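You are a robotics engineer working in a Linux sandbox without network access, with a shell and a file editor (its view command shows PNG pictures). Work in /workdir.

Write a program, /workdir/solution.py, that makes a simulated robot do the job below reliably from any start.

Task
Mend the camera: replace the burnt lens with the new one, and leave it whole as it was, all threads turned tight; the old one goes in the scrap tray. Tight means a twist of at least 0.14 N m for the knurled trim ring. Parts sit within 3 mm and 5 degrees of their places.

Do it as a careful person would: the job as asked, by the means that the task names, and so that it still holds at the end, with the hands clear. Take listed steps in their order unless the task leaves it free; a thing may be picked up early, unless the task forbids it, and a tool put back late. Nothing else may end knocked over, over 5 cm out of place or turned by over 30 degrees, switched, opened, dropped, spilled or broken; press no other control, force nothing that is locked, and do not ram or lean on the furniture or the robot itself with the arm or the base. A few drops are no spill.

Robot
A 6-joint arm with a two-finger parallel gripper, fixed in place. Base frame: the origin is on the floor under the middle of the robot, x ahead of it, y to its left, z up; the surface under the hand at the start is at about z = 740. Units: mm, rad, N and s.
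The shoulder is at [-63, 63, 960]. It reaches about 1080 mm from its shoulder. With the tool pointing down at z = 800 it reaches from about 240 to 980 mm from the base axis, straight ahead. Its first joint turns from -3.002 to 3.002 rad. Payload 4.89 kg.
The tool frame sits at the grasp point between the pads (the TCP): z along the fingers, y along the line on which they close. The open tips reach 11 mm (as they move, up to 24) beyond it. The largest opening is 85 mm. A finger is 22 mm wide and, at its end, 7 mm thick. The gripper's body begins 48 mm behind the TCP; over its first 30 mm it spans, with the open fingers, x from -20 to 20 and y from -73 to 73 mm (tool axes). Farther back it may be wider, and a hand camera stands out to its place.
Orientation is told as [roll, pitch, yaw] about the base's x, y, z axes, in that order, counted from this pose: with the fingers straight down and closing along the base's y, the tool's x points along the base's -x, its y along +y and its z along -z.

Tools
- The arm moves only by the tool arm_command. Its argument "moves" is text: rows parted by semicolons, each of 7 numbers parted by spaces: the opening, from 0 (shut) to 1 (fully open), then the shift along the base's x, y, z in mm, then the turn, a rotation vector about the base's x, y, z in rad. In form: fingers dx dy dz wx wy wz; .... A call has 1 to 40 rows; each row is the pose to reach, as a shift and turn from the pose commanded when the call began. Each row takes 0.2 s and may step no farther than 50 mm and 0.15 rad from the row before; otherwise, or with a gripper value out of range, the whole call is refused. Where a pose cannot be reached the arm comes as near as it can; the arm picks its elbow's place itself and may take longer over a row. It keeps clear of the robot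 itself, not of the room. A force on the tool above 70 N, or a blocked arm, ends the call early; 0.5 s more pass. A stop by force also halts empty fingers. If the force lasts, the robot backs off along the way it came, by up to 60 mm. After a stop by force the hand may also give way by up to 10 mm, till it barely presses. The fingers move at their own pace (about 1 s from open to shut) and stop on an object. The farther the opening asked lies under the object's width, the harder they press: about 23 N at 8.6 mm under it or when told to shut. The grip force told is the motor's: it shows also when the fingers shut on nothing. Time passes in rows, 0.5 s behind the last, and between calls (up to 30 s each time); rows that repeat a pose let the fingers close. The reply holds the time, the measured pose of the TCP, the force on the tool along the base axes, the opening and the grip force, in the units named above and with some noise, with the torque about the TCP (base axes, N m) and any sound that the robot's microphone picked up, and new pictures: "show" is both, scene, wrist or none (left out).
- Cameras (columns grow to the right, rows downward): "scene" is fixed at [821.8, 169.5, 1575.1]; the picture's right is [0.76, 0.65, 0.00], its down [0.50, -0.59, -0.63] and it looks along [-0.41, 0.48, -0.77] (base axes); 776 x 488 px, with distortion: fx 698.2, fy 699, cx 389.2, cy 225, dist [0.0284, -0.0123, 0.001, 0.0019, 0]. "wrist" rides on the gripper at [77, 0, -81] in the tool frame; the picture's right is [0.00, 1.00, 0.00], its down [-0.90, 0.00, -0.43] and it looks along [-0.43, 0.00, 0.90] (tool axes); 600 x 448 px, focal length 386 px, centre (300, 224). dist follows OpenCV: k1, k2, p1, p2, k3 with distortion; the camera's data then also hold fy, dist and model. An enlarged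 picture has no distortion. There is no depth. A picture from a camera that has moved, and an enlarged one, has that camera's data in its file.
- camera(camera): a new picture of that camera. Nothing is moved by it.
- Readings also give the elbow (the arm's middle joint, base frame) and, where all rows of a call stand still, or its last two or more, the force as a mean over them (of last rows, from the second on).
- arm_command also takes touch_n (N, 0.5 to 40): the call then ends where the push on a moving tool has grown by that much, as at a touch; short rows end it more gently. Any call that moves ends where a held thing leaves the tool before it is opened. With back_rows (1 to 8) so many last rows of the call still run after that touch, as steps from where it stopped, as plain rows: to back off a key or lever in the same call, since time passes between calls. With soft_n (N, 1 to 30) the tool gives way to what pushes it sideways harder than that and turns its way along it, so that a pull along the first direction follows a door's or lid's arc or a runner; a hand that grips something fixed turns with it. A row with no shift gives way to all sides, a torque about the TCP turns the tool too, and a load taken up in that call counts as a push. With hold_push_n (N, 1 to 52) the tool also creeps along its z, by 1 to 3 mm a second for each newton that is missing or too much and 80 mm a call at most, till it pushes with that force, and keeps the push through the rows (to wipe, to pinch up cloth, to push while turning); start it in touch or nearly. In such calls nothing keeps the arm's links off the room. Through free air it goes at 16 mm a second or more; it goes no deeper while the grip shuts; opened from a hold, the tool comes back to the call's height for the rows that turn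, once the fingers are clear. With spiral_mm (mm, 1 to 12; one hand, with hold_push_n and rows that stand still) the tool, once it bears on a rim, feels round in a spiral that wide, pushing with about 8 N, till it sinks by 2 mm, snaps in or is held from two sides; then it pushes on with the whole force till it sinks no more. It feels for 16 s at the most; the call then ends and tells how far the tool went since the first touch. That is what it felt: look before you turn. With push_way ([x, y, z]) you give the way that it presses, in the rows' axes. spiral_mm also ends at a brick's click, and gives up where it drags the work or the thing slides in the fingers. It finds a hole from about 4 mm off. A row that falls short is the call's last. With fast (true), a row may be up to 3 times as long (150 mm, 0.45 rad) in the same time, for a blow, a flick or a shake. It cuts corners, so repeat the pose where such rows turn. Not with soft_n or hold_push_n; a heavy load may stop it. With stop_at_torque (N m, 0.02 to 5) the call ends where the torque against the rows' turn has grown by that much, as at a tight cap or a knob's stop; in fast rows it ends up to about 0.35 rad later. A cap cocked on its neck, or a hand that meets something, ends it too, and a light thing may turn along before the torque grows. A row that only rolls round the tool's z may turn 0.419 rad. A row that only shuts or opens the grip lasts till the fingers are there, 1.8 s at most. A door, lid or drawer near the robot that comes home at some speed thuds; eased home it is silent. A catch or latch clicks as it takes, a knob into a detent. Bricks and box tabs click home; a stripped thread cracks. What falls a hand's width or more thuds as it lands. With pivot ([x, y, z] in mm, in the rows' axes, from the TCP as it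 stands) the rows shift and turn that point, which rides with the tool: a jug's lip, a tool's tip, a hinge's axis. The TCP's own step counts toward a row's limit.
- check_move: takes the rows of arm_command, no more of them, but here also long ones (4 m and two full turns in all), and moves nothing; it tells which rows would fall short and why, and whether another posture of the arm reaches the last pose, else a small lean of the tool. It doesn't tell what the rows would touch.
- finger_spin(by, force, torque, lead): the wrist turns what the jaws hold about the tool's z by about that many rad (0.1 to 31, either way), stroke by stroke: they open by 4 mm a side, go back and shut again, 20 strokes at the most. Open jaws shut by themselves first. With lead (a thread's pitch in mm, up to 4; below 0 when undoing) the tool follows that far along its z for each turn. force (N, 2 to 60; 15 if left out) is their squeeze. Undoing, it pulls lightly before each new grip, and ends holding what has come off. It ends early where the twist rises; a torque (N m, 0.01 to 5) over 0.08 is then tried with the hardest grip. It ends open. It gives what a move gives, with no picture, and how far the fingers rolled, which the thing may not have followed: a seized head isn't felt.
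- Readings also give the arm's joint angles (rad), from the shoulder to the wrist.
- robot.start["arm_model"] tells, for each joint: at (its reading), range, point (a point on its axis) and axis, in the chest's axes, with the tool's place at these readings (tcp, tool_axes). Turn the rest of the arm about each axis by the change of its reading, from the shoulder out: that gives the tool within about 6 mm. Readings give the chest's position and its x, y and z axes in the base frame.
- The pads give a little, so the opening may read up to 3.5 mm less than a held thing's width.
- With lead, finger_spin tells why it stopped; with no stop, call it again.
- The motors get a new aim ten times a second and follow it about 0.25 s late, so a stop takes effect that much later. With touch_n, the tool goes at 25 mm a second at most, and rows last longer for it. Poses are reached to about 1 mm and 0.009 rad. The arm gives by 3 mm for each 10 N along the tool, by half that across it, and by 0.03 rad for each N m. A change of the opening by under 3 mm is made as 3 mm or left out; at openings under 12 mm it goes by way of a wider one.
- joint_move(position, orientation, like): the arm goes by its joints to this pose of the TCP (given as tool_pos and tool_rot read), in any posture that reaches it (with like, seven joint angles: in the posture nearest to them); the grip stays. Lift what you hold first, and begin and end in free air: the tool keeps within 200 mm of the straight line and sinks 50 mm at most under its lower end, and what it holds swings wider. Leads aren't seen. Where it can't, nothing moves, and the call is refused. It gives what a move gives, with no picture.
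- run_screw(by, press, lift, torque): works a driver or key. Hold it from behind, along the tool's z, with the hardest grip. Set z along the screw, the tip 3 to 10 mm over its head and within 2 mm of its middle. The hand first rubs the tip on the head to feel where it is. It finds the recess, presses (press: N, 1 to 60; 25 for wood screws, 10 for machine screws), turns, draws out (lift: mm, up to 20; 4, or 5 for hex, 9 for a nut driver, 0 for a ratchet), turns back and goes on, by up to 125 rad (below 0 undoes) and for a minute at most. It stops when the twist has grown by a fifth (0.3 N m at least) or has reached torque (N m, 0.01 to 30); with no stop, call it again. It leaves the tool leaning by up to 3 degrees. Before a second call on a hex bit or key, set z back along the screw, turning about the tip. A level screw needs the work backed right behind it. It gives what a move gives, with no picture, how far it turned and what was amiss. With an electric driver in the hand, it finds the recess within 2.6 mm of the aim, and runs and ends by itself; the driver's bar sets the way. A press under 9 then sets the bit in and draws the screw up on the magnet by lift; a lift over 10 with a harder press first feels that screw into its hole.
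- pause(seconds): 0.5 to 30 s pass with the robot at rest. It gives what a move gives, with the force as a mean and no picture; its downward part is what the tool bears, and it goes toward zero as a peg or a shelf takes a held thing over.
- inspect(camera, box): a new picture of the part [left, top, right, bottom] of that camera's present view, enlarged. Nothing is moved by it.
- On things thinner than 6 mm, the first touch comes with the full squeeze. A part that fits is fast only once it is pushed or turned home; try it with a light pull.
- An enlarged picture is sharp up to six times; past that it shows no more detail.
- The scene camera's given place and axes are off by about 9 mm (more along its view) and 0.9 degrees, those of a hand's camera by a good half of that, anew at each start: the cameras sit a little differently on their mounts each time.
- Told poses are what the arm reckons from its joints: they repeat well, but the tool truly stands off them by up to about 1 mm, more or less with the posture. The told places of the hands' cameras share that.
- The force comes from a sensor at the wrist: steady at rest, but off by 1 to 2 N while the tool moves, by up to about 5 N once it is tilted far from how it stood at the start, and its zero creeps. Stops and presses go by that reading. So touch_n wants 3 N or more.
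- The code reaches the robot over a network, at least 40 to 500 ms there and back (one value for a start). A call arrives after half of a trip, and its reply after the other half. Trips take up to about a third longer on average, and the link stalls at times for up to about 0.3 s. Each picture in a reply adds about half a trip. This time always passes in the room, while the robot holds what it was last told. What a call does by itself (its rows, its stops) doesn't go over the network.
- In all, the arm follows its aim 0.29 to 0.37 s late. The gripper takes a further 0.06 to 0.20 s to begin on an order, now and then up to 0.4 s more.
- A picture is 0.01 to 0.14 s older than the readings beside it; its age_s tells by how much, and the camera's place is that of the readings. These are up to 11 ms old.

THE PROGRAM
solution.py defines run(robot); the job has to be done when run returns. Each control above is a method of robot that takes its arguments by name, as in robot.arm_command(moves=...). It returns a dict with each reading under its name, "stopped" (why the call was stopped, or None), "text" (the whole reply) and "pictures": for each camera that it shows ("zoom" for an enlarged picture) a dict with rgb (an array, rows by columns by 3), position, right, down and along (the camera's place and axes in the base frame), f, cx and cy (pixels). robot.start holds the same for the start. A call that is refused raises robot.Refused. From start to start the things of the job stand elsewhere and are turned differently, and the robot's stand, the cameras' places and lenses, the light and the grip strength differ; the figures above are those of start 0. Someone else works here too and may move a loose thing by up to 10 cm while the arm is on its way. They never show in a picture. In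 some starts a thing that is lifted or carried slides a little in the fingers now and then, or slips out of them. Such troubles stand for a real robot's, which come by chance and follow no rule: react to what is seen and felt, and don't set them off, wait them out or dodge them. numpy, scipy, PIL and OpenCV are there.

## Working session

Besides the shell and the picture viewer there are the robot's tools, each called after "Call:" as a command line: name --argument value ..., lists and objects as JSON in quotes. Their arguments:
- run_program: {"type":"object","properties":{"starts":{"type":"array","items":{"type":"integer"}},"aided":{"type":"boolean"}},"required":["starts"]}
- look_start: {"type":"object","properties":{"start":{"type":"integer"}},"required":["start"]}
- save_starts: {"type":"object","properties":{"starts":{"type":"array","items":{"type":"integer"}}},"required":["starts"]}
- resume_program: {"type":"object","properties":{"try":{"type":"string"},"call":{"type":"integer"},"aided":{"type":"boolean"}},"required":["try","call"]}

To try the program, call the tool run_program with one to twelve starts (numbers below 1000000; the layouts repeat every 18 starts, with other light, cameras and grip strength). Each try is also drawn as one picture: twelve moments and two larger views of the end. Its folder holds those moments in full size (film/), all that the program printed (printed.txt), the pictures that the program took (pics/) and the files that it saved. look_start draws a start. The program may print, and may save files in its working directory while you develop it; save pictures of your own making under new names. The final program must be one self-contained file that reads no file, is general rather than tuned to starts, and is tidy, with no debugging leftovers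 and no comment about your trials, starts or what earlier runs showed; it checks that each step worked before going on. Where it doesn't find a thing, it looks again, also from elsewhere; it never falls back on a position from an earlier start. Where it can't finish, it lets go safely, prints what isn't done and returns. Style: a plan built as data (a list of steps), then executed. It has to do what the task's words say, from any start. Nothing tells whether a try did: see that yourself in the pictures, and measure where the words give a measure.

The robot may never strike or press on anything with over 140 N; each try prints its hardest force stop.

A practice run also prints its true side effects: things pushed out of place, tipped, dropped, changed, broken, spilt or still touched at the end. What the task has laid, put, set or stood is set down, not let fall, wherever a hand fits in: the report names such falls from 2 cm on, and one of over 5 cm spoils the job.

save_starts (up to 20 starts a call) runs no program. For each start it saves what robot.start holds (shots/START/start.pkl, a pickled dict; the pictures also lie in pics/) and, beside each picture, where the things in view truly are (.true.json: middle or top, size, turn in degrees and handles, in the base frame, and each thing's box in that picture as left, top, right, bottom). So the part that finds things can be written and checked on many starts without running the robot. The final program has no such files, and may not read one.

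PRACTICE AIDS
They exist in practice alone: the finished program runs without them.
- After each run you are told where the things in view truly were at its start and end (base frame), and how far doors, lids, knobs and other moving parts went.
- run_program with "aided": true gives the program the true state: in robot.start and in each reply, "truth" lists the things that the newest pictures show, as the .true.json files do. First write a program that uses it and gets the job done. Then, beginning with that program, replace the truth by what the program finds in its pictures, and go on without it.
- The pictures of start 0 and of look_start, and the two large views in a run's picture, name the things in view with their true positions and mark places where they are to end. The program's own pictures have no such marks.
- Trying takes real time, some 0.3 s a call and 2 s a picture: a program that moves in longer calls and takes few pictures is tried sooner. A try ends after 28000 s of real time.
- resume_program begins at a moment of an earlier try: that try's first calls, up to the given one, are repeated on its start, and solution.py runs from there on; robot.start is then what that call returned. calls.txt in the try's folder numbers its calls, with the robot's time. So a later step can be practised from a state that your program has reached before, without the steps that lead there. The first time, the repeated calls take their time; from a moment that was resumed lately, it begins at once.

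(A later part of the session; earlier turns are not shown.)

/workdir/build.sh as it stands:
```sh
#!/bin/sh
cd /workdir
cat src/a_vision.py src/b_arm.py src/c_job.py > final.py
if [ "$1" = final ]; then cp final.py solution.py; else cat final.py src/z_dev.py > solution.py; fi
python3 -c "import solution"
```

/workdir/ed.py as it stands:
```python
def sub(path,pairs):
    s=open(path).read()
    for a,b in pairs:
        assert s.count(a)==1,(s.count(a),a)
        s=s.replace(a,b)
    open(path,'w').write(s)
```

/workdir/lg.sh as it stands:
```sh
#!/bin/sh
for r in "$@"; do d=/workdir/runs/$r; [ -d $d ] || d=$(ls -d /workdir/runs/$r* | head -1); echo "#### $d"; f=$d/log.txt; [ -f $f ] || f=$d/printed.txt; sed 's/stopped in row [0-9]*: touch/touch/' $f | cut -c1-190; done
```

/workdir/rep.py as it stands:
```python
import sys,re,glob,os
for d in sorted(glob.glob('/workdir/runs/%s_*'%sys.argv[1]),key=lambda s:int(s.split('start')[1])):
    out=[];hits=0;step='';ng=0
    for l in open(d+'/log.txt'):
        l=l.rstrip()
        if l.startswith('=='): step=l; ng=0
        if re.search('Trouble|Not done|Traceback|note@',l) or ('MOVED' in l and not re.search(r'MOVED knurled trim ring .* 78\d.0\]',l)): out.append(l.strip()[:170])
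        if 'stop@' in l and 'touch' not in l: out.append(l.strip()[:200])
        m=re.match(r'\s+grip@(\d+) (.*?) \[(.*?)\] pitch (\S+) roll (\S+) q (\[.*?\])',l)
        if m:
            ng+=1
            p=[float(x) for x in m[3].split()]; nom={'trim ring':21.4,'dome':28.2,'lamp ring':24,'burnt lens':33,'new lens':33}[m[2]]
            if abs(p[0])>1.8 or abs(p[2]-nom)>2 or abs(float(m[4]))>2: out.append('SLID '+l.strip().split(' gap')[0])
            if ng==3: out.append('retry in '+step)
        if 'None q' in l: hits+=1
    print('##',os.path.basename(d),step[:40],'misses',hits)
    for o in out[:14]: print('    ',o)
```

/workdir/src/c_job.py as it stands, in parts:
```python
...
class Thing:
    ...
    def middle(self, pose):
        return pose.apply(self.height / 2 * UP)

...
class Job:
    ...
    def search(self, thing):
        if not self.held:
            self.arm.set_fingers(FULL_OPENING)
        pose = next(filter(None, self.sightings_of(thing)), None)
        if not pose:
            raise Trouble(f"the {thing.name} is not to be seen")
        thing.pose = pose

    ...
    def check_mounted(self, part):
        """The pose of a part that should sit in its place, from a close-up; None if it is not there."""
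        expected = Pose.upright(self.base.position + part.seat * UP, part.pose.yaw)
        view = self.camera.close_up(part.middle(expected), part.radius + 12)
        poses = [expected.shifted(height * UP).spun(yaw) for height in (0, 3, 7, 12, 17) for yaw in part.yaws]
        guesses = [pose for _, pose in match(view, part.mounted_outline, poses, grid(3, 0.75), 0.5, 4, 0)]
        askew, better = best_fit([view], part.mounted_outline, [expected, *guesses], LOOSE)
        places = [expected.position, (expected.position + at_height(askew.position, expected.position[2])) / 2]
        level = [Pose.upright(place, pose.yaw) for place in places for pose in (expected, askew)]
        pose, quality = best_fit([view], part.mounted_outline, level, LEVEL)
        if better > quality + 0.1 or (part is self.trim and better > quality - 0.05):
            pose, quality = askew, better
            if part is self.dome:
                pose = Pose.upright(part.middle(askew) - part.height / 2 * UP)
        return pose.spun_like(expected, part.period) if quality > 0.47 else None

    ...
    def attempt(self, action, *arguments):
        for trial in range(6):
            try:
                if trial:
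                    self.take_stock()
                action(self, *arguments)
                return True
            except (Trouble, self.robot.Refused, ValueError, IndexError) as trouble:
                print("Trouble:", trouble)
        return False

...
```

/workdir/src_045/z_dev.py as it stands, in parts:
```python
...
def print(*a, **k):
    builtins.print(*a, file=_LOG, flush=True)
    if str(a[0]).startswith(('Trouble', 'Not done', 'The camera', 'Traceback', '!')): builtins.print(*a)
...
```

```bash
cd /workdir && python3 rep.py 045 | grep -v "retry in"; ./lg.sh 045_start210 | sed -n '/== put the dome back/,/== turn the trim/p'; grep -h "spin {'by': 20" runs/045_*/log.txt | cut -c1-200
```

```text
## 045_start200 == take the hand away @276 t=545 cpu=26 misses 0
## 045_start201 == take the hand away @292 t=606 cpu=28 misses 0
## 045_start202 == take the hand away @302 t=589 cpu=28 misses 0
     SLID grip@54 trim ring [0.45 0.24 23.62] pitch 0.2 roll -0.1 q [0.33, 0.87]
     SLID grip@59 trim ring [0.14 -0.58 23.62] pitch 0.2 roll -0.1 q [0.88, 0.88]
## 045_start203 == take the hand away @281 t=563 cpu=30 misses 0
## 045_start204 == take the hand away @278 t=631 cpu=29 misses 0
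## 045_start205 == take the hand away @266 t=537 cpu=28 misses 0
## 045_start206 == take the hand away @287 t=546 cpu=29 misses 0
## 045_start207 == take the hand away @262 t=540 cpu=29 misses 0
## 045_start208 == take the hand away @272 t=614 cpu=28 misses 0
## 045_start209 == take the hand away @274 t=526 cpu=31 misses 0
## 045_start210 == take the hand away @313 t=624 cpu=32 misses 0
     Trouble: the dome does not sit right
## 045_start211 == take the hand away @287 t=559 cpu=35 misses 3
== put the dome back @202 t=388 cpu=25
   check_mounted@205 lamp ring <610.2 659.6 772.2 y0 t0.0> q [0.7, 0.7] 
   examine@209 dome <694.9 497.3 740.2 y0 t0.0> q [0.74] 
   grip@220 dome [-0.00 -0.27 28.24] pitch 0.0 roll 0.0 q [0.76, 0.76] gap 46.4 gf 5.4 <695.2 496.8 755.3 y0 t0.1> 
   grip@223 dome [-0.52 0.19 28.24] pitch 0.0 roll 0.0 q [0.45, 0.51] gap 46.4 gf 5.4 <610.2 660.0 799.1 y0 t0.1> 
   lined@224 True ahead -0.25 side -0.02 foot 45.2
   grip@225 dome [-0.36 0.20 28.24] pitch 0.0 roll 0.0 q [0.47, 0.45] gap 46.4 gf 5.6 <609.9 659.3 785.4 y0 t0.0> 
   lined@228 True ahead -0.20 side -0.09 foot 45.3
   release@237 dome [ 0.2  0.5 32.1]
   check_mounted@240 dome <611.8 660.7 769.9 y0 t0.0> q [0.83, 0.67] 
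Trouble: the dome does not sit right
   stock@240 None [610.6 659.1 843.8] 65.2 0.0
== put the dome back @241 t=452 cpu=27
   check_mounted@244 dome <610.9 659.3 772.1 y0 t0.0> q [0.69, 0.67] 
   grip@252 dome [0.29 -0.27 28.16] pitch -0.0 roll -0.0 q [0.44, 0.45] gap 46.4 gf 5.9 <610.7 659.1 785.6 y0 t0.0> 
   grip@255 dome [0.34 0.35 28.16] pitch -0.0 roll -0.0 q [0.5, 0.5] gap 46.4 gf 5.6 <610.5 659.4 799.0 y0 t0.0> 
   lined@256 True ahead 0.21 side -0.39 foot 46.0
   grip@257 dome [0.21 0.14 28.16] pitch -0.0 roll -0.0 q [0.45, 0.47] gap 46.4 gf 6.0 <610.9 659.4 786.1 y0 t0.0> 
   lined@263 True ahead 0.01 side -0.10 foot 45.5
   stop@265 touch [610.3, 659.5, 800.4] [0.2, 0.2, 0.5] 46.4
   release@265 dome [-0.5  0.4 32.1]
   check_mounted@268 dome <610.5 659.2 772.1 y0 t0.0> q [0.69, 0.7] 
== put the trim ring back @268 t=494 cpu=27
   check_mounted@270 dome <610.2 659.5 772.1 y0 t0.0> q [0.67, 0.66] 
   examine@274 trim ring <601.5 533.1 740.2 y4 t0.0> q [0.9] 
   grip@279 trim ring [0.43 0.30 21.03] pitch 0.0 roll 0.0 q [0.87, 0.87] gap 58.8 gf 18.4 <601.8 532.8 755.3 y4 t0.0> 
   grip@282 trim ring [0.28 0.41 21.03] pitch 0.0 roll 0.0 q [0.89, 0.89] gap 58.8 gf 18.1 <610.4 659.3 824.6 y4 t0.1> 
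   lined@284 True ahead 0.18 side -0.33 foot 47.7
   grip@285 trim ring [0.45 0.39 21.03] pitch 0.0 roll 0.0 q [0.88, 0.88] gap 58.8 gf 18.4 <610.4 659.3 787.9 y4 t0.1> 
   dome@285 True [-0.2   0.58 32.11] [0.85] 
   lined@285 True ahead -0.19 side -0.27 foot 47.7
   stop@291 touch [610.6, 659.3, 791.3] [-0.1, 0.3, 0.4] 58.8
   release@291 trim ring [-0.5  0.3 30.1]
   check_mounted@294 trim ring <610.4 659.0 769.7 y4 t0.2> q [0.85, 0.63] 
== turn the trim ring tight @294 t=539 cpu=30
   spin {'by': 20, 'force': 20, 'lead': 1.5, 'torque': 0.35} the twist at the wrist rose to the torque asked for [510.7, 710.3, 788.5] [0.004, -0.007, 0.584] 12.689 72.5
   spin {'by': 20, 'force': 20, 'lead': 1.5, 'torque': 0.35} the twist at the wrist rose to the torque asked for [660.9, 659.8, 790.4] [0.011, 0.002, 0.389] 12.915 72.7
   spin {'by': 20, 'force': 20, 'lead': 1.5, 'torque': 0.35} the twist at the wrist rose to the torque asked for [610.8, 659.6, 788.1] [0.007, -0.007, 0.518] 12.706 73.7
   spin {'by': 20, 'force': 20, 'lead': 1.5, 'torque': 0.35} the twist at the wrist rose to the torque asked for [559.9, 709.9, 788.2] [0.005, -0.017, 0.576] 12.689 73.2
   spin {'by': 20, 'force': 20, 'lead': 1.5, 'torque': 0.35} the twist at the wrist rose to the torque asked for [560.5, 659.6, 788.0] [0.007, -0.007, 0.499] 12.671 72.8
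   spin {'by': 20, 'force': 20, 'lead': 1.5, 'torque': 0.35} the twist at the wrist rose to the torque asked for [510.5, 660.0, 789.3] [0.009, -0.005, 0.567] 12.654 72.4
   spin {'by': 20, 'force': 20, 'lead': 1.5, 'torque': 0.35} the twist at the wrist rose to the torque asked for [609.5, 659.9, 788.3] [-0.012, -0.012, 0.45] 12.706 72.9
   spin {'by': 20, 'force': 20, 'lead': 1.5, 'torque': 0.35} the twist at the wrist rose to the torque asked for [609.9, 660.1, 789.7] [0.003, -0.005, 0.532] 12.636 73.7
   spin {'by': 20, 'force': 20, 'lead': 1.5, 'torque': 0.35} the twist at the wrist rose to the torque asked for [610.7, 659.7, 789.7] [-0.002, -0.005, 0.576] 12.671 73.2
   spin {'by': 20, 'force': 20, 'lead': 1.5, 'torque': 0.35} the twist at the wrist rose to the torque asked for [559.8, 660.1, 788.5] [0.011, -0.004, 0.531] 12.723 73.6
   spin {'by': 20, 'force': 20, 'lead': 1.5, 'torque': 0.35} the twist at the wrist rose to the torque asked for [610.8, 659.4, 788.6] [0.005, -0.011, 0.384] 12.898 73.2
   spin {'by': 20, 'force': 20, 'lead': 1.5, 'torque': 0.35} the twist at the wrist rose to the torque asked for [609.3, 660.4, 787.8] [0.007, -0.005, 0.471] 12.706 72.7
```

View /workdir/runs/045_start210/film.png

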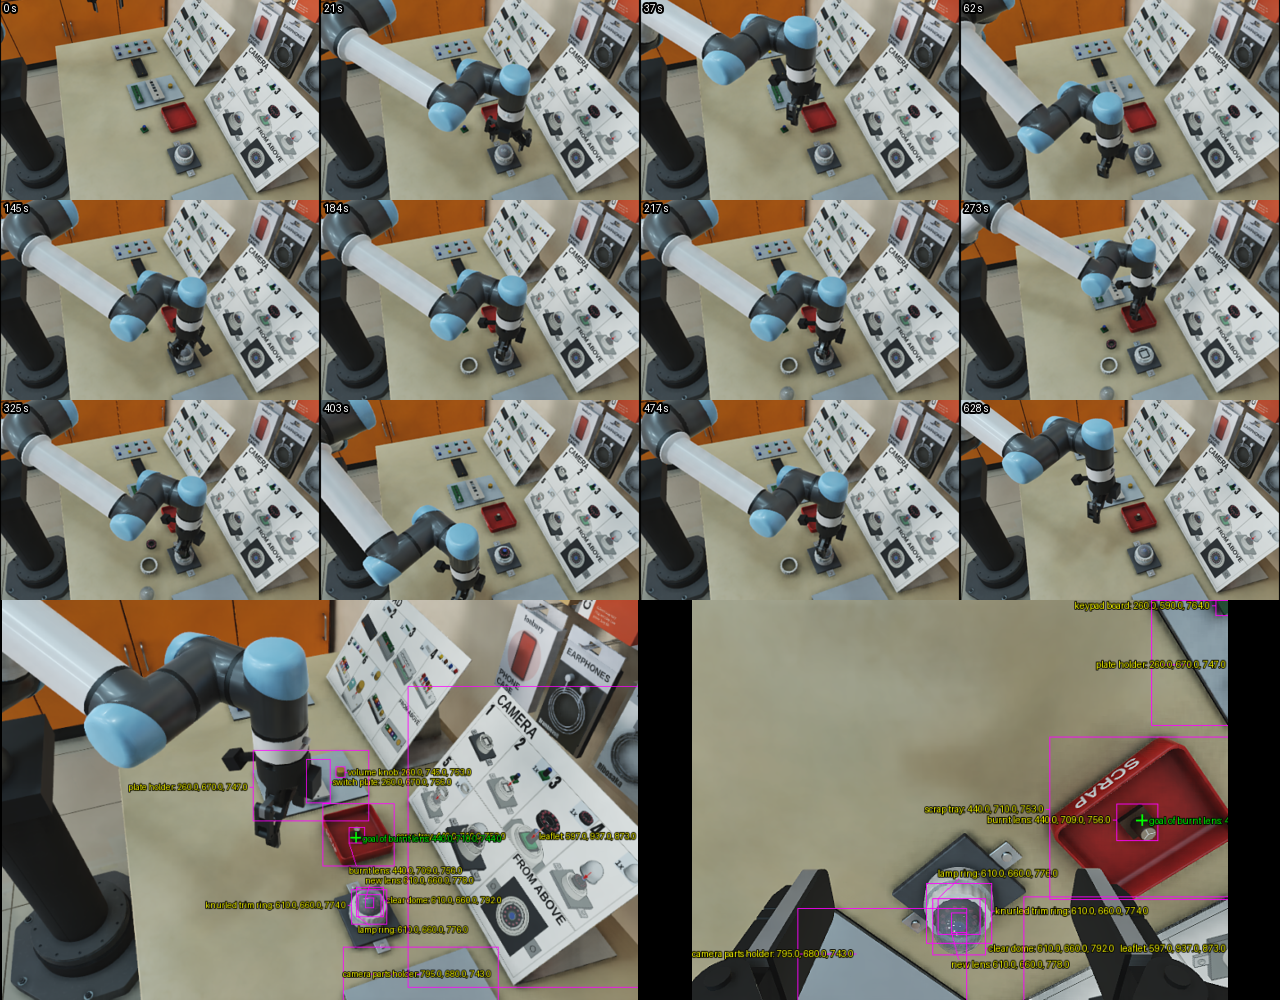

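```bash
cd /workdir && ./lg.sh 045_start211 | head -24; grep -h "check_mounted" runs/045_*/log.txt runs/035_*/log.txt | python3 -c "
import sys,re,collections
d=collections.defaultdict(list)
for l in sys.stdin:
    m=re.search(r'@\d+ (.*?) <(\S+) (\S+) (\S+) y(\S+) t(\S+)> q \[(.*?), (.*?)\]',l)
    if m: d[m[1]].append((float(m[4]),float(m[6]),float(m[7]),float(m[8])))
    else: print(l)
import numpy as np
for k,v in d.items():
    v=np.array(v); print(k,len(v),'z',np.percentile(v[:,0],[0,5,50,95,100]).round(1),'tilt max',v[:,1].max(),'q',np.percentile(v[:,2:].max(1),[0,5,50]).round(2),'askew-level',np.percentile(v[:,2]-v[:,3],[50,95,100]).round(2))
"
```

```text
#### /workdir/runs/045_start211
== find the camera @1 t=0 cpu=0
== calibrate the wrist camera @6 t=8 cpu=6
   cal [-2.606, -0.021, -7.898, 0.002, 0.005, -0.004] <609.2 660.5 740.0 y-0 t0.0> [0.84 0.82 0.73 0.62 0.68 0.66]
== find the tray, the new lens and free room @18 t=27 cpu=6
   examine@23 scrap tray <442.3 631.2 740.3 y88 t0.0> q [0.71] 
   examine@24 new lens None q [0.26, 'F0.00', 0.34] 
   examine@25 new lens None q [0.33, 'F0.38', 0.65] 
   examine@26 new lens None q [0.39, 'F0.00', 0.38] 
   examine@30 new lens <477.3 511.8 740.0 y36 t0.0> q [0.88] 
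== feel the height of the bench @36 t=49 cpu=19
   spot@40 [606.21, 537.52, 740.0]
   stop@42 touch [606.2, 537.6, 761.8] [-0.2, 0.0, 1.0] 30.1
== unscrew the trim ring @43 t=62 cpu=19
   check_mounted@47 trim ring <609.1 660.2 765.1 y4 t0.2> q [0.87, 0.87] 
   spin {'by': -25, 'force': 30, 'lead': -1.5} it has come off its thread and is still held [609.2, 660.6, 796.3] [0.012, 0.0, -2.821] -15.184 58.9
== lay the trim ring aside @54 t=145 cpu=19
   grip@56 trim ring [-0.06 -1.04 22.78] pitch -0.3 roll 0.5 q [0.46, 0.88] gap 58.9 gf 31.1 <608.9 661.2 785.6 y155 t0.3> 
   spot@60 [621.21, 534.52, 738.04]
   grip@61 trim ring [-0.30 0.18 22.78] pitch -0.3 roll 0.5 q [0.87, 0.86] gap 58.9 gf 30.8 <621.8 534.6 820.0 y4 t0.7> 
   stop@64 touch [621.6, 534.5, 761.6] [-0.5, 0.0, 0.4] 58.9
   release@64 trim ring [  12.4 -125.7    0.8]
   examine@67 trim ring <621.8 534.8 738.3 y4 t0.0> q [0.91] 
== lay the dome aside @67 t=167 cpu=21
trim ring 96 z [765.1 766.5 767.8 770.3 770.8] tilt max 0.4 q [0.73 0.76 0.83] askew-level [0.1  0.29 0.38]
dome 74 z [769.9 771.  771.8 772.7 772.9] tilt max 0.0 q [0.67 0.78 0.87] askew-level [0.   0.02 0.16]
lamp ring 72 z [770.1 771.7 771.9 772.9 773. ] tilt max 0.0 q [0.64 0.65 0.68] askew-level [0.   0.01 0.02]
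burnt lens 24 z [764.  765.5 765.7 766.5 766.7] tilt max 0.0 q [0.72 0.72 0.78] askew-level [0.01 0.04 0.06]
new lens 48 z [763.9 765.  765.6 766.5 766.7] tilt max 1.1 q [0.79 0.83 0.88] askew-level [0.02 0.07 0.13]
```

```bash
cd /workdir && python3 - <<'E'
from ed import sub
sub('src/c_job.py',[
('''        if better > quality + 0.1 or (part is self.trim and better > quality - 0.05):
            pose, quality = askew, better
''','''        under_seat = part.middle(askew)[2] < part.middle(expected)[2] - 1.5
        if better > quality + (-0.05 if part is self.trim else 0.1) and not under_seat:
            pose, quality = askew, better
'''),
])
E
./build.sh; cat > /workdir/ends.py <<'E'
import sys,re,glob
E
ls runs/045_start210 | grep -v '^v[0-9]\|^state'
```

```text
calls.txt
film
film.png
log.txt
map.png
pics
printed.txt
solution.py
views.pkl
```

Call:
run_program --starts '[212,213,214,215,216,217,218,219,220,221,222,223]' --aided false

```text
start 212: the program ran to its end; ended at 564 s after 281 calls; force stops 0; side effects: none; picture: runs/046_start212/film.png
truly, at the start (base frame, mm): new lens middle [456.0, 645.0, 752.0], turned -51.0 degrees; lamp ring middle [560.0, 760.0, 776.0], turned 0.0 degrees; clear dome middle [560.0, 760.0, 792.0], turned 0.0 degrees; knurled trim ring middle [560.0, 760.0, 774.0], turned 0.0 degrees; burnt lens middle [560.0, 760.0, 778.0], turned 0.0 degrees; wdc scrap top [390.0, 810.0, 744.0], turned 0.0 degrees; keypad board middle [210.0, 690.0, 764.0], turned 0.0 degrees; switch plate middle [210.0, 770.0, 756.0], turned 0.0 degrees; keypad case middle [30.0, 750.0, 750.0], turned 0.0 degrees; plate holder middle [210.0, 770.0, 747.0], turned 0.0 degrees; volume knob middle [210.0, 845.0, 753.0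], turned 0.0 degrees
truly, at the end (base frame, mm): new lens middle [560.0, 760.0, 778.0], turned -89.0 degrees; lamp ring middle [560.0, 760.0, 776.0], turned 0.0 degrees; clear dome middle [560.0, 760.0, 792.0], turned 0.0 degrees; knurled trim ring middle [560.0, 760.0, 774.0], turned -1.0 degrees; burnt lens middle [390.0, 810.0, 756.0], turned 0.0 degrees; wdc scrap top [390.0, 810.0, 744.0], turned 0.0 degrees; scrap tray middle [390.0, 810.0, 753.0], turned 0.0 degrees; keypad board middle [210.0, 690.0, 764.0], turned 0.0 degrees; switch plate middle [210.0, 770.0, 756.0], turned 0.0 degrees; plate holder middle [210.0, 770.0, 747.0], turned 0.0 degrees; camera parts holder middle [745.0, 780.0, 743.0], turned 0.0 degrees; volume knob middle [210.0, 845.0, 753.0], turned 0.0 degrees; leaflet middle [475.0, 1032.0, 873.0], turned 5.0 degrees
The camera is mended.

start 213: the program ran to its end; ended at 681 s after 314 calls; force stops 0; side effects: none; picture: runs/046_start213/film.png
truly, at the start (base frame, mm): new lens middle [517.0, 519.0, 752.0], turned 6.0 degrees; lamp ring middle [610.0, 660.0, 776.0], turned 0.0 degrees; clear dome middle [610.0, 660.0, 792.0], turned 0.0 degrees; knurled trim ring middle [610.0, 660.0, 774.0], turned 0.0 degrees; burnt lens middle [610.0, 660.0, 778.0], turned 0.0 degrees; wdc scrap top [468.0, 677.0, 744.0], turned -88.0 degrees
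truly, at the end (base frame, mm): new lens middle [610.0, 660.0, 778.0], turned 0.0 degrees; lamp ring middle [610.0, 660.0, 776.0], turned 0.0 degrees; clear dome middle [610.0, 660.0, 792.0], turned -4.0 degrees; knurled trim ring middle [610.0, 660.0, 774.0], turned -1.0 degrees; burnt lens middle [468.0, 676.0, 756.0], turned 0.0 degrees; wdc scrap top [468.0, 677.0, 744.0], turned -88.0 degrees; scrap tray middle [468.0, 677.0, 753.0], turned -88.0 degrees; keypad board middle [260.0, 590.0, 764.0], turned 0.0 degrees; switch plate middle [260.0, 670.0, 756.0], turned 0.0 degrees; plate holder middle [260.0, 670.0, 747.0], turned 0.0 degrees; camera parts holder middle [795.0, 680.0, 743.0], turned 0.0 degrees
The camera is mended.

start 214: the program ran to its end; ended at 522 s after 271 calls; force stops 0; side effects: none; picture: runs/046_start214/film.png
truly, at the start (base frame, mm): new lens middle [728.0, 528.0, 752.0], turned -138.0 degrees; lamp ring middle [660.0, 660.0, 776.0], turned 0.0 degrees; clear dome middle [660.0, 660.0, 792.0], turned 0.0 degrees; knurled trim ring middle [660.0, 660.0, 774.0], turned 0.0 degrees; burnt lens middle [660.0, 660.0, 778.0], turned 0.0 degrees; wdc scrap top [503.0, 694.0, 744.0], turned -62.0 degrees; keypad case middle [130.0, 650.0, 750.0], turned 0.0 degrees; keypad board middle [310.0, 590.0, 764.0], turned 0.0 degrees; switch plate middle [310.0, 670.0, 756.0], turned 0.0 degrees; plate holder middle [310.0, 670.0, 747.0], turned 0.0 degrees; volume knob middle [310.0, 745.0, 753.0], turned 0.0 degrees; leaflet middle [130.0, 949.0, 873.0], turned 0.0 degrees
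truly, at the end (base frame, mm): new lens middle [660.0, 660.0, 778.0], turned 180.0 degrees; lamp ring middle [661.0, 661.0, 776.0], turned 0.0 degrees; clear dome middle [660.0, 660.0, 792.0], turned 0.0 degrees; knurled trim ring middle [660.0, 660.0, 774.0], turned -2.0 degrees; burnt lens middle [503.0, 693.0, 756.0], turned 15.0 degrees; wdc scrap top [503.0, 694.0, 744.0], turned -62.0 degrees; scrap tray middle [503.0, 694.0, 753.0], turned -62.0 degrees; keypad board middle [310.0, 590.0, 764.0], turned 0.0 degrees; switch plate middle [310.0, 670.0, 756.0], turned 0.0 degrees; plate holder middle [310.0, 670.0, 747.0], turned 0.0 degrees; volume knob middle [310.0, 745.0, 753.0], turned 0.0 degrees; camera parts holder middle [845.0, 680.0, 743.0], turned 0.0 degrees; leaflet middle [662.0, 934.0, 873.0], turned 1.0 degrees
The camera is mended.

start 215: the program ran to its end; ended at 579 s after 272 calls; force stops 0; side effects: none; picture: runs/046_start215/film.png
truly, at the start (base frame, mm): new lens middle [353.0, 602.0, 752.0], turned -106.0 degrees; lamp ring middle [510.0, 660.0, 776.0], turned 0.0 degrees; clear dome middle [510.0, 660.0, 792.0], turned 0.0 degrees; knurled trim ring middle [510.0, 660.0, 774.0], turned 0.0 degrees; burnt lens middle [510.0, 660.0, 778.0], turned 0.0 degrees; wdc scrap top [340.0, 710.0, 744.0], turned 0.0 degrees; keypad board middle [160.0, 590.0, 764.0], turned 0.0 degrees; switch plate middle [160.0, 670.0, 756.0], turned 0.0 degrees; plate holder middle [160.0, 670.0, 747.0], turned 0.0 degrees; scrap tray middle [340.0, 710.0, 753.0], turned 0.0 degrees; volume knob middle [160.0, 745.0, 753.0], turned 0.0 degrees; keypad case middle [-20.0, 650.0, 750.0], turned 0.0 degrees
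truly, at the end (base frame, mm): new lens middle [510.0, 660.0, 778.0], turned -90.0 degrees; lamp ring middle [510.0, 660.0, 776.0], turned 0.0 degrees; clear dome middle [510.0, 660.0, 792.0], turned 0.0 degrees; knurled trim ring middle [510.0, 660.0, 774.0], turned -1.0 degrees; burnt lens middle [340.0, 709.0, 756.0], turned 0.0 degrees; wdc scrap top [340.0, 710.0, 744.0], turned 0.0 degrees; scrap tray middle [340.0, 710.0, 753.0], turned 0.0 degrees; keypad board middle [160.0, 590.0, 764.0], turned 0.0 degrees; switch plate middle [160.0, 670.0, 756.0], turned 0.0 degrees; plate holder middle [160.0, 670.0, 747.0], turned 0.0 degrees; camera parts holder middle [695.0, 680.0, 743.0], turned 0.0 degrees; volume knob middle [160.0, 745.0, 753.0], turned 0.0 degrees; leaflet middle [531.0, 939.0, 873.0], turned -1.0 degrees
The camera is mended.

start 216: the program ran to its end; ended at 584 s after 283 calls; force stops 0; side effects: none; picture: runs/046_start216/film.png
truly, at the start (base frame, mm): new lens middle [515.0, 496.0, 752.0], turned -35.0 degrees; lamp ring middle [610.0, 660.0, 776.0], turned 0.0 degrees; clear dome middle [610.0, 660.0, 792.0], turned 0.0 degrees; knurled trim ring middle [610.0, 660.0, 774.0], turned 0.0 degrees; burnt lens middle [610.0, 660.0, 778.0], turned 0.0 degrees; wdc scrap top [440.0, 710.0, 744.0], turned 0.0 degrees; keypad board middle [260.0, 590.0, 764.0], turned 0.0 degrees; switch plate middle [260.0, 670.0, 756.0], turned 0.0 degrees; plate holder middle [260.0, 670.0, 747.0], turned 0.0 degrees; volume knob middle [260.0, 745.0, 753.0], turned 0.0 degrees; keypad case middle [80.0, 650.0, 750.0], turned 0.0 degrees; scrap tray middle [440.0, 710.0, 753.0], turned 0.0 degrees
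truly, at the end (base frame, mm): new lens middle [610.0, 660.0, 778.0], turned -90.0 degrees; lamp ring middle [610.0, 660.0, 776.0], turned 0.0 degrees; clear dome middle [610.0, 660.0, 792.0], turned -1.0 degrees; knurled trim ring middle [610.0, 660.0, 774.0], turned -1.0 degrees; burnt lens middle [440.0, 709.0, 756.0], turned 0.0 degrees; wdc scrap top [440.0, 710.0, 744.0], turned 0.0 degrees; scrap tray middle [440.0, 710.0, 753.0], turned 0.0 degrees; keypad board middle [260.0, 590.0, 764.0], turned 0.0 degrees; switch plate middle [260.0, 670.0, 756.0], turned 0.0 degrees; plate holder middle [260.0, 670.0, 747.0], turned 0.0 degrees; volume knob middle [260.0, 745.0, 753.0], turned 0.0 degrees; camera parts holder middle [795.0, 680.0, 743.0], turned 0.0 degrees; leaflet middle [569.0, 926.0, 873.0], turned -6.0 degrees
The camera is mended.

start 217: the program ran to its end; ended at 556 s after 283 calls; force stops 0; side effects: none; picture: runs/046_start217/film.png
truly, at the start (base frame, mm): new lens middle [495.0, 491.0, 752.0], turned -85.0 degrees; lamp ring middle [510.0, 660.0, 776.0], turned 0.0 degrees; clear dome middle [510.0, 660.0, 792.0], turned 0.0 degrees; knurled trim ring middle [510.0, 660.0, 774.0], turned 0.0 degrees; burnt lens middle [510.0, 660.0, 778.0], turned 0.0 degrees; wdc scrap top [340.0, 710.0, 744.0], turned 0.0 degrees; keypad board middle [160.0, 590.0, 764.0], turned 0.0 degrees; switch plate middle [160.0, 670.0, 756.0], turned 0.0 degrees; plate holder middle [160.0, 670.0, 747.0], turned 0.0 degrees; keypad case middle [-20.0, 650.0, 750.0], turned 0.0 degrees; volume knob middle [160.0, 745.0, 753.0], turned 0.0 degrees; scrap tray middle [340.0, 710.0, 753.0], turned 0.0 degrees
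truly, at the end (base frame, mm): new lens middle [510.0, 660.0, 778.0], turned -90.0 degrees; lamp ring middle [511.0, 660.0, 776.0], turned 0.0 degrees; clear dome middle [511.0, 660.0, 792.0], turned -1.0 degrees; knurled trim ring middle [510.0, 660.0, 774.0], turned -1.0 degrees; burnt lens middle [340.0, 710.0, 756.0], turned 0.0 degrees; wdc scrap top [340.0, 710.0, 744.0], turned 0.0 degrees; scrap tray middle [340.0, 710.0, 753.0], turned 0.0 degrees; switch plate middle [160.0, 670.0, 756.0], turned 0.0 degrees; plate holder middle [160.0, 670.0, 747.0], turned 0.0 degrees; camera parts holder middle [695.0, 680.0, 743.0], turned 0.0 degrees; volume knob middle [160.0, 745.0, 753.0], turned 0.0 degrees; leaflet middle [573.0, 938.0, 873.0], turned -2.0 degrees
The camera is mended.

start 218: the program ran to its end; ended at 575 s after 297 calls; force stops 0; side effects: none; picture: runs/046_start218/film.png
truly, at the start (base frame, mm): new lens middle [490.0, 611.0, 752.0], turned -134.0 degrees; lamp ring middle [510.0, 710.0, 776.0], turned 0.0 degrees; clear dome middle [510.0, 710.0, 792.0], turned 0.0 degrees; knurled trim ring middle [510.0, 710.0, 774.0], turned 0.0 degrees; burnt lens middle [510.0, 710.0, 778.0], turned 0.0 degrees; wdc scrap top [373.0, 632.0, 744.0], turned 163.0 degrees; scrap tray middle [373.0, 632.0, 753.0], turned 163.0 degrees
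truly, at the end (base frame, mm): new lens middle [510.0, 710.0, 778.0], turned 180.0 degrees; lamp ring middle [511.0, 710.0, 776.0], turned 0.0 degrees; clear dome middle [511.0, 710.0, 792.0], turned -1.0 degrees; knurled trim ring middle [510.0, 710.0, 774.0], turned 0.0 degrees; burnt lens middle [373.0, 632.0, 756.0], turned 0.0 degrees; wdc scrap top [373.0, 632.0, 744.0], turned 163.0 degrees; scrap tray middle [373.0, 632.0, 753.0], turned 163.0 degrees; keypad board middle [160.0, 640.0, 764.0], turned 0.0 degrees; switch plate middle [160.0, 720.0, 756.0], turned 0.0 degrees; plate holder middle [160.0, 720.0, 747.0], turned 0.0 degrees; camera parts holder middle [695.0, 730.0, 743.0], turned 0.0 degrees; volume knob middle [160.0, 795.0, 753.0], turned 0.0 degrees; leaflet middle [569.0, 976.0, 873.0], turned -1.0 degrees
The camera is mended.

start 219: the program ran to its end; ended at 574 s after 291 calls; force stops 0; side effects: none; picture: runs/046_start219/film.png
truly, at the start (base frame, mm): new lens middle [723.0, 554.0, 752.0], turned -93.0 degrees; lamp ring middle [660.0, 660.0, 776.0], turned 0.0 degrees; clear dome middle [660.0, 660.0, 792.0], turned 0.0 degrees; knurled trim ring middle [660.0, 660.0, 774.0], turned 0.0 degrees; burnt lens middle [660.0, 660.0, 778.0], turned 0.0 degrees; wdc scrap top [567.0, 510.0, 744.0], turned -9.0 degrees
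truly, at the end (base frame, mm): new lens middle [660.0, 660.0, 778.0], turned -90.0 degrees; lamp ring middle [660.0, 660.0, 776.0], turned 1.0 degrees; clear dome middle [661.0, 660.0, 792.0], turned 0.0 degrees; knurled trim ring middle [660.0, 660.0, 774.0], turned 0.0 degrees; burnt lens middle [566.0, 509.0, 756.0], turned 0.0 degrees; wdc scrap top [567.0, 510.0, 744.0], turned -9.0 degrees; scrap tray middle [567.0, 510.0, 753.0], turned -9.0 degrees; keypad board middle [310.0, 590.0, 764.0], turned 0.0 degrees; switch plate middle [310.0, 670.0, 756.0], turned 0.0 degrees; plate holder middle [310.0, 670.0, 747.0], turned 0.0 degrees; volume knob middle [310.0, 745.0, 753.0], turned 0.0 degrees; camera parts holder middle [845.0, 680.0, 743.0], turned 0.0 degrees; leaflet middle [727.0, 933.0, 873.0], turned 3.0 degrees
The camera is mended.

start 220: the program ran to its end; ended at 732 s after 332 calls; force stops 0; side effects: none; picture: runs/046_start220/film.png
truly, at the start (base frame, mm): new lens middle [480.0, 579.0, 752.0], turned -25.0 degrees; lamp ring middle [610.0, 660.0, 776.0], turned 0.0 degrees; clear dome middle [610.0, 660.0, 792.0], turned 0.0 degrees; knurled trim ring middle [610.0, 660.0, 774.0], turned 0.0 degrees; burnt lens middle [610.0, 660.0, 778.0], turned 0.0 degrees; wdc scrap top [440.0, 710.0, 744.0], turned 0.0 degrees
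truly, at the end (base frame, mm): new lens middle [610.0, 660.0, 778.0], turned 0.0 degrees; lamp ring middle [610.0, 660.0, 776.0], turned -2.0 degrees; clear dome middle [610.0, 660.0, 792.0], turned -4.0 degrees; knurled trim ring middle [610.0, 660.0, 774.0], turned -1.0 degrees; burnt lens middle [439.0, 710.0, 756.0], turned 0.0 degrees; wdc scrap top [440.0, 710.0, 744.0], turned 0.0 degrees; scrap tray middle [440.0, 710.0, 753.0], turned 0.0 degrees; keypad board middle [260.0, 590.0, 764.0], turned 0.0 degrees; switch plate middle [260.0, 670.0, 756.0], turned 0.0 degrees; plate holder middle [260.0, 670.0, 747.0], turned 0.0 degrees; volume knob middle [260.0, 745.0, 753.0], turned 0.0 degrees; camera parts holder middle [795.0, 680.0, 743.0], turned 0.0 degrees; leaflet middle [646.0, 931.0, 873.0], turned -2.0 degrees
The camera is mended.

start 221: the program ran to its end; ended at 586 s after 292 calls; force stops 0; side effects: none; picture: runs/046_start221/film.png
truly, at the start (base frame, mm): new lens middle [482.0, 611.0, 752.0], turned 90.0 degrees; lamp ring middle [560.0, 710.0, 776.0], turned 0.0 degrees; clear dome middle [560.0, 710.0, 792.0], turned 0.0 degrees; knurled trim ring middle [560.0, 710.0, 774.0], turned 0.0 degrees; burnt lens middle [560.0, 710.0, 778.0], turned 0.0 degrees; wdc scrap top [381.0, 677.0, 744.0], turned 14.0 degrees; keypad board middle [210.0, 640.0, 764.0], turned 0.0 degrees; switch plate middle [210.0, 720.0, 756.0], turned 0.0 degrees; plate holder middle [210.0, 720.0, 747.0], turned 0.0 degrees; scrap tray middle [381.0, 677.0, 753.0], turned 14.0 degrees
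truly, at the end (base frame, mm): new lens middle [560.0, 710.0, 778.0], turned 90.0 degrees; lamp ring middle [560.0, 710.0, 776.0], turned 0.0 degrees; clear dome middle [560.0, 711.0, 792.0], turned -1.0 degrees; knurled trim ring middle [560.0, 710.0, 774.0], turned -3.0 degrees; burnt lens middle [381.0, 677.0, 756.0], turned 0.0 degrees; wdc scrap top [381.0, 677.0, 744.0], turned 14.0 degrees; scrap tray middle [381.0, 677.0, 753.0], turned 14.0 degrees; keypad board middle [210.0, 640.0, 764.0], turned 0.0 degrees; switch plate middle [210.0, 720.0, 756.0], turned 0.0 degrees; plate holder middle [210.0, 720.0, 747.0], turned 0.0 degrees; camera parts holder middle [745.0, 730.0, 743.0], turned 0.0 degrees; leaflet middle [631.0, 965.0, 873.0], turned 0.0 degrees
The camera is mended.

start 222: the program ran to its end; ended at 564 s after 279 calls; force stops 0; side effects: none; picture: runs/046_start222/film.png
truly, at the start (base frame, mm): new lens middle [487.0, 571.0, 752.0], turned -121.0 degrees; lamp ring middle [560.0, 660.0, 776.0], turned 0.0 degrees; clear dome middle [560.0, 660.0, 792.0], turned 0.0 degrees; knurled trim ring middle [560.0, 660.0, 774.0], turned 0.0 degrees; burnt lens middle [560.0, 660.0, 778.0], turned 0.0 degrees; wdc scrap top [390.0, 710.0, 744.0], turned 0.0 degrees; keypad board middle [210.0, 590.0, 764.0], turned 0.0 degrees; switch plate middle [210.0, 670.0, 756.0], turned 0.0 degrees; plate holder middle [210.0, 670.0, 747.0], turned 0.0 degrees; scrap tray middle [390.0, 710.0, 753.0], turned 0.0 degrees; volume knob middle [210.0, 745.0, 753.0], turned 0.0 degrees
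truly, at the end (base frame, mm): new lens middle [560.0, 660.0, 778.0], turned -180.0 degrees; lamp ring middle [560.0, 660.0, 776.0], turned 1.0 degrees; clear dome middle [560.0, 660.0, 792.0], turned -1.0 degrees; knurled trim ring middle [560.0, 660.0, 774.0], turned -1.0 degrees; burnt lens middle [390.0, 709.0, 756.0], turned 0.0 degrees; wdc scrap top [390.0, 710.0, 744.0], turned 0.0 degrees; scrap tray middle [390.0, 710.0, 753.0], turned 0.0 degrees; keypad board middle [210.0, 590.0, 764.0], turned 0.0 degrees; switch plate middle [210.0, 670.0, 756.0], turned 0.0 degrees; plate holder middle [210.0, 670.0, 747.0], turned 0.0 degrees; camera parts holder middle [745.0, 680.0, 743.0], turned 0.0 degrees; volume knob middle [210.0, 745.0, 753.0], turned 0.0 degrees; leaflet middle [672.0, 922.0, 873.0], turned 2.0 degrees
The camera is mended.

start 223: the program ran to its end; ended at 625 s after 299 calls; force stops 0; side effects: none; picture: runs/046_start223/film.png
truly, at the start (base frame, mm): new lens middle [500.0, 754.0, 752.0], turned 169.0 degrees; lamp ring middle [510.0, 660.0, 776.0], turned 0.0 degrees; clear dome middle [510.0, 660.0, 792.0], turned 0.0 degrees; knurled trim ring middle [510.0, 660.0, 774.0], turned 0.0 degrees; burnt lens middle [510.0, 660.0, 778.0], turned 0.0 degrees; wdc scrap top [340.0, 710.0, 744.0], turned 0.0 degrees
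truly, at the end (base frame, mm): new lens middle [510.0, 660.0, 778.0], turned -180.0 degrees; lamp ring middle [510.0, 659.0, 776.0], turned 0.0 degrees; clear dome middle [510.0, 660.0, 792.0], turned -1.0 degrees; knurled trim ring middle [510.0, 660.0, 774.0], turned -1.0 degrees; burnt lens middle [340.0, 710.0, 756.0], turned 0.0 degrees; wdc scrap top [340.0, 710.0, 744.0], turned 0.0 degrees; scrap tray middle [340.0, 710.0, 753.0], turned 0.0 degrees; keypad board middle [160.0, 590.0, 764.0], turned 0.0 degrees; switch plate middle [160.0, 670.0, 756.0], turned 0.0 degrees; plate holder middle [160.0, 670.0, 747.0], turned 0.0 degrees; camera parts holder middle [695.0, 680.0, 743.0], turned 0.0 degrees; leaflet middle [553.0, 914.0, 873.0], turned 0.0 degrees
The camera is mended.
```

```bash
cd /workdir && python3 rep.py 046; ./lg.sh 046_start220 | sed -n '/== put the new lens/,/== turn the trim/p' | cut -c1-150
```

```text
## 046_start212 == take the hand away @279 t=560 cpu=33 misses 0
     retry in == put the new lens in @146 t=292 cpu=23
     retry in == put the lamp ring back @167 t=324 cpu=25
     retry in == put the dome back @199 t=376 cpu=26
     retry in == put the trim ring back @226 t=418 cpu=28
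## 046_start213 == take the hand away @312 t=676 cpu=31 misses 0
     retry in == put the new lens in @152 t=330 cpu=21
     SLID grip@187 lamp ring [-0.12 0.30 21.21] pitch 0.0 roll -0.1 q [0.33, 0.83]
     SLID grip@190 lamp ring [0.21 -0.08 21.21] pitch 0.0 roll -0.1 q [0.76, 0.76]
     retry in == put the lamp ring back @172 t=364 cpu=23
     SLID grip@194 lamp ring [0.49 0.13 21.21] pitch 0.0 roll -0.1 q [0.76, 0.76]
     SLID grip@205 lamp ring [0.18 -0.16 21.21] pitch 0.0 roll -0.1 q [0.76, 0.76]
     retry in == put the dome back @224 t=463 cpu=25
     retry in == put the trim ring back @256 t=520 cpu=26
## 046_start214 == take the hand away @269 t=518 cpu=32 misses 0
     retry in == put the new lens in @149 t=285 cpu=23
     retry in == put the lamp ring back @175 t=323 cpu=24
     retry in == put the dome back @199 t=360 cpu=26
     retry in == put the trim ring back @225 t=398 cpu=27
## 046_start215 == take the hand away @270 t=574 cpu=34 misses 0
     retry in == put the new lens in @146 t=308 cpu=24
     retry in == put the lamp ring back @166 t=340 cpu=26
     retry in == put the dome back @190 t=381 cpu=28
     retry in == put the trim ring back @221 t=434 cpu=29
## 046_start216 == take the hand away @281 t=579 cpu=35 misses 0
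     retry in == put the new lens in @149 t=306 cpu=25
     retry in == put the lamp ring back @170 t=339 cpu=27
     retry in == put the dome back @198 t=387 cpu=28
     retry in == put the trim ring back @233 t=444 cpu=30
## 046_start217 == take the hand away @281 t=552 cpu=43 misses 1
     SLID grip@121 burnt lens [0.53 -0.69 32.15] pitch 2.2 roll -0.4 q [0.63, 0.79]
     retry in == put the new lens in @144 t=282 cpu=25
     retry in == put the lamp ring back @169 t=320 cpu=27
     retry in == put the dome back @198 t=365 cpu=28
     retry in == put the trim ring back @236 t=426 cpu=38
## 046_start218 == take the hand away @295 t=572 cpu=33 misses 0
     SLID grip@59 trim ring [0.55 0.85 16.61] pitch 1.5 roll -0.1 q [0.19, 0.91]
     retry in == put the new lens in @154 t=297 cpu=23
     retry in == put the lamp ring back @174 t=325 cpu=24
     retry in == put the dome back @203 t=372 cpu=26
     retry in == put the trim ring back @234 t=419 cpu=27
## 046_start219 == take the hand away @289 t=570 cpu=31 misses 0
     retry in == put the new lens in @152 t=300 cpu=21
     retry in == put the lamp ring back @179 t=342 cpu=23
     retry in == put the dome back @205 t=381 cpu=24
     retry in == put the trim ring back @235 t=429 cpu=26
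## 046_start220 == take the hand away @330 t=726 cpu=36 misses 0
     retry in == put the new lens in @146 t=326 cpu=24
     SLID grip@188 lamp ring [-0.09 -0.31 19.82] pitch 0.5 roll -0.2 q [0.2, 0.83]
     SLID grip@191 lamp ring [0.07 0.09 19.82] pitch 0.5 roll -0.2 q [0.74, 0.75]
     retry in == put the lamp ring back @173 t=375 cpu=27
     SLID grip@204 lamp ring [-0.14 -0.05 19.82] pitch 0.5 roll -0.2 q [0.73, 0.75]
     SLID grip@211 lamp ring [-0.04 -0.05 19.82] pitch 0.5 roll -0.2 q [0.76, 0.76]
     SLID grip@219 lamp ring [-0.18 -0.05 19.82] pitch 0.5 roll -0.2 q [0.75, 0.75]
     SLID grip@224 lamp ring [-0.11 -0.19 19.82] pitch 0.5 roll -0.2 q [0.75, 0.76]
     retry in == put the dome back @243 t=514 cpu=30
     retry in == put the trim ring back @282 t=585 cpu=31
## 046_start221 == take the hand away @290 t=582 cpu=32 misses 0
     retry in == put the new lens in @152 t=304 cpu=23
     retry in == put the lamp ring back @178 t=344 cpu=24
     retry in == put the dome back @205 t=389 cpu=26
     retry in == put the trim ring back @237 t=441 cpu=27
## 046_start222 == take the hand away @277 t=560 cpu=36 misses 0
     retry in == put the new lens in @143 t=287 cpu=26
     retry in == put the lamp ring back @165 t=320 cpu=28
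     retry in == put the dome back @201 t=380 cpu=29
     retry in == put the trim ring back @229 t=425 cpu=31
## 046_start223 == take the hand away @297 t=620 cpu=33 misses 0
     retry in == put the new lens in @144 t=302 cpu=23
     retry in == put the lamp ring back @166 t=336 cpu=25
     retry in == put the dome back @201 t=398 cpu=26
     retry in == put the trim ring back @241 t=467 cpu=28
== put the new lens in @146 t=326 cpu=24
   examine@151 new lens <480.0 578.4 738.8 y65 t0.0> q [0.75, 'F0.44', 0.8] 
   grip@163 new lens [-0.52 -0.24 32.65] pitch -0.1 roll -0.0 q [0.77, 0.77] gap 14.0 gf 23.4 <480.0 578.7 754.2 y65 t0.1> 
   grip@166 new lens [-0.27 0.41 32.65] pitch -0.1 roll -0.0 q [0.8, 0.8] gap 14.0 gf 23.7 <609.7 659.2 787.2 y90 t0.2> 
   lined@167 True ahead -0.36 side -0.00 foot 35.3
   grip@168 new lens [-0.58 0.27 32.65] pitch -0.1 roll -0.0 q [0.77, 0.8] gap 14.0 gf 24.0 <609.8 659.4 774.2 y90 t0.2> 
   lined@168 True ahead -0.05 side -0.14 foot 35.3
   release@170 new lens [ 0.2  0.2 25.8]
   check_mounted@173 new lens <609.7 659.7 764.8 y91 t0.0> q [0.86, 0.87] 
== put the lamp ring back @173 t=375 cpu=27
   check_mounted@176 new lens <609.9 659.4 764.7 y90 t0.0> q [0.87, 0.87] 
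   examine@180 lamp ring <697.0 481.9 739.1 y1 t0.0> q [0.89] 
   grip@185 lamp ring [0.22 -0.05 23.86] pitch 0.0 roll -0.0 q [0.92, 0.92] gap 36.7 gf 20.2 <696.9 482.0 753.8 y1 t0.1> 
   grip@188 lamp ring [-0.09 -0.31 19.82] pitch 0.5 roll -0.2 q [0.2, 0.83] gap 36.7 gf 19.5 <609.4 659.4 802.5 y2 t0.5> 
   lined@190 True ahead -0.17 side -0.12 foot 53.0
   grip@191 lamp ring [0.07 0.09 19.82] pitch 0.5 roll -0.2 q [0.74, 0.75] gap 36.7 gf 19.7 <609.5 659.4 791.9 y0 t0.5> 
   lined@198 True ahead 0.45 side 0.06 foot 53.0
   stop@202 touch [609.7, 659.0, 794.0] [-0.2, -0.3, 0.4] 36.7
   grip@204 lamp ring [-0.14 -0.05 19.82] pitch 0.5 roll -0.2 q [0.73, 0.75] gap 36.7 gf 19.3 <609.5 659.2 792.0 y0 t0.5> 
   lined@207 True ahead -0.18 side 0.07 foot 52.6
   stop@209 touch [609.6, 659.5, 793.9] [0.9, -0.4, -0.4] 36.7
   grip@211 lamp ring [-0.04 -0.05 19.82] pitch 0.5 roll -0.2 q [0.76, 0.76] gap 36.7 gf 19.6 <609.8 659.5 791.6 y0 t0.5> 
   lined@215 True ahead -0.57 side 0.07 foot 53.4
   stop@217 touch [609.4, 659.0, 793.7] [0.8, -0.2, -0.7] 36.7
   grip@219 lamp ring [-0.18 -0.05 19.82] pitch 0.5 roll -0.2 q [0.75, 0.75] gap 36.7 gf 19.8 <609.5 659.3 791.8 y0 t0.5> 
   lined@220 True ahead 0.43 side 0.06 foot 53.1
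   stop@222 touch [610.0, 659.9, 794.1] [0.4, -0.3, -0.2] 36.7
   grip@224 lamp ring [-0.11 -0.19 19.82] pitch 0.5 roll -0.2 q [0.75, 0.76] gap 36.7 gf 19.8 <610.0 659.9 792.0 y0 t0.5> 
   lined@231 True ahead 0.01 side 1.40 foot 52.8
   stop@240 touch [608.6, 660.1, 794.0] [0.6, 0.1, 0.3] 36.7
   release@240 lamp ring [-0.8  0.5 35.3]
   check_mounted@243 lamp ring <609.4 659.8 771.0 y-1 t0.0> q [0.7, 0.69] 
== put the dome back @243 t=514 cpu=30
   check_mounted@246 lamp ring <609.5 660.0 771.0 y-1 t0.0> q [0.69, 0.69] 
   examine@250 dome <523.1 497.1 739.0 y0 t0.0> q [0.76] 
   grip@258 dome [-0.40 0.26 28.24] pitch -0.0 roll -0.0 q [0.77, 0.76] gap 46.1 gf 8.6 <522.9 497.3 754.2 y0 t0.1> 
   grip@261 dome [-0.38 -0.11 28.24] pitch -0.0 roll -0.0 q [0.5, 0.49] gap 46.1 gf 8.2 <609.7 659.2 797.8 y0 t0.1> 
   lined@264 True ahead -0.80 side 0.00 foot 44.8
   grip@265 dome [-0.33 0.14 28.24] pitch -0.0 roll -0.0 q [0.45, 0.42] gap 46.1 gf 9.1 <608.8 659.6 783.8 y0 t0.1> 
   lined@270 True ahead -0.01 side -0.34 foot 44.8
   stop@279 touch [609.3, 659.1, 798.8] [-0.3, -0.8, 0.6] 45.7
   release@279 dome [-0.2 -0.1 31.6]
   check_mounted@282 dome <609.5 659.6 771.0 y0 t0.0> q [0.87, 0.87] 
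== put the trim ring back @282 t=585 cpu=31
   check_mounted@285 dome <609.6 659.7 771.0 y0 t0.0> q [0.85, 0.84] 
   examine@289 trim ring <616.0 533.2 738.9 y5 t0.0> q [0.91] 
   grip@294 trim ring [0.22 0.10 20.26] pitch -0.0 roll -0.0 q [0.88, 0.88] gap 58.7 gf 23.4 <615.9 532.9 754.0 y5 t0.1> 
   grip@297 trim ring [0.20 -0.35 20.26] pitch -0.0 roll -0.0 q [0.89, 0.9] gap 58.7 gf 23.2 <609.2 659.6 824.0 y5 t0.1> 
   lined@299 True ahead 0.09 side 0.13 foot 47.7
   grip@300 trim ring [-0.14 0.27 20.26] pitch -0.0 roll -0.0 q [0.9, 0.89] gap 58.7 gf 23.2 <609.3 660.6 786.6 y5 t0.1> 
   dome@300 True [-0.09  0.36 32.05] [0.88] 
   lined@306 True ahead 0.09 side -0.26 foot 48.4
   stop@308 touch [609.6, 659.3, 789.3] [0.1, -0.8, 0.3] 58.7
   release@308 trim ring [-0.1  0.1 30.1]
   check_mounted@311 trim ring <609.4 659.2 768.7 y5 t0.1> q [0.8, 0.61] 
== turn the trim ring tight @311 t=640 cpu=34
```

```bash
cd /workdir && python3 - <<'E'
from ed import sub
sub('src/c_job.py',[("except (Trouble, self.robot.Refused, ValueError, IndexError) as trouble:","except (Trouble, self.robot.Refused, ValueError, IndexError, cv2.error) as trouble:")])
E
./build.sh final && rm -f ends.py && cp -r src src_047 && cmp final.py solution.py && awk 'length>120' solution.py | wc -l && grep -n "#" solution.py | grep -v "# ----" | cut -c1-150; md5sum solution.py
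```

```text
0
20:BENCH_HEIGHT = 740.0        # roughly; the bench is felt for its exact height
24:FALLEN = 0.7                # a part that tilts more than this has fallen over
25:MOST_LEAN = 1.22            # of the hand, low over the bench, with its camera uppermost
26:LEAN_TURNS = (-1.2, -0.9, -0.6, 0, 0.6, 0.9, 1.2)   # from straight outward; farther round, the wrist sinks too low
202:# An outline is a function of the eye's place in the part's frame.  It gives a row for each edge
203:# point in view: its place, the edge's direction, the direction away from the part's face, and how
204:# that face's colour differs from what lies beyond.
514:LEVEL = np.diag([3, 3, 0.3, 0.002, 0.002, 0.15])      # a thing that stands at a known height
678:    top: np.ndarray         # points that bound it from above
679:    period: float           # the turn after which it looks the same, 0 if it is round
680:    steps: int              # how many turns within a period are tried when looking for it
681:    falls: tuple = ()       # tilts at which it may come to lie when it has fallen over
682:    sure: float = 0.6       # the share of its outline that has to lie on edges
684:    pose: Pose = None       # where it was last seen
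714:    width: float = 0.0          # between the pads
715:    slack: float = 0.0          # how much wider the fingers open to go round it
716:    squeeze: float = 10.0       # how far under its width the fingers are told to go
717:    grip_height: float = 0.0    # of the TCP over its underside
718:    waist: float = 0.0          # where along its axis it is gripped when it has fallen over
719:    flange: float = 0.0         # how much wider it is for that grip
720:    lean_back: float = 0.4      # of the hand for that grip
721:    seat: float = 0.0           # height of its underside over the bench when it is in place
722:    thread: float = 0.0         # how much higher it rests before it is screwed on
723:    entry: float = 0.0          # height at which it may first meet what it goes on
724:    guided: float = 0.0         # from this far over its rest it slides home by itself
725:    guide: "Part" = None        # the part that it goes over
726:    home: Pose = None           # how it sat in the camera
18ac1631b09b450fc114aff12727596b  solution.py
```

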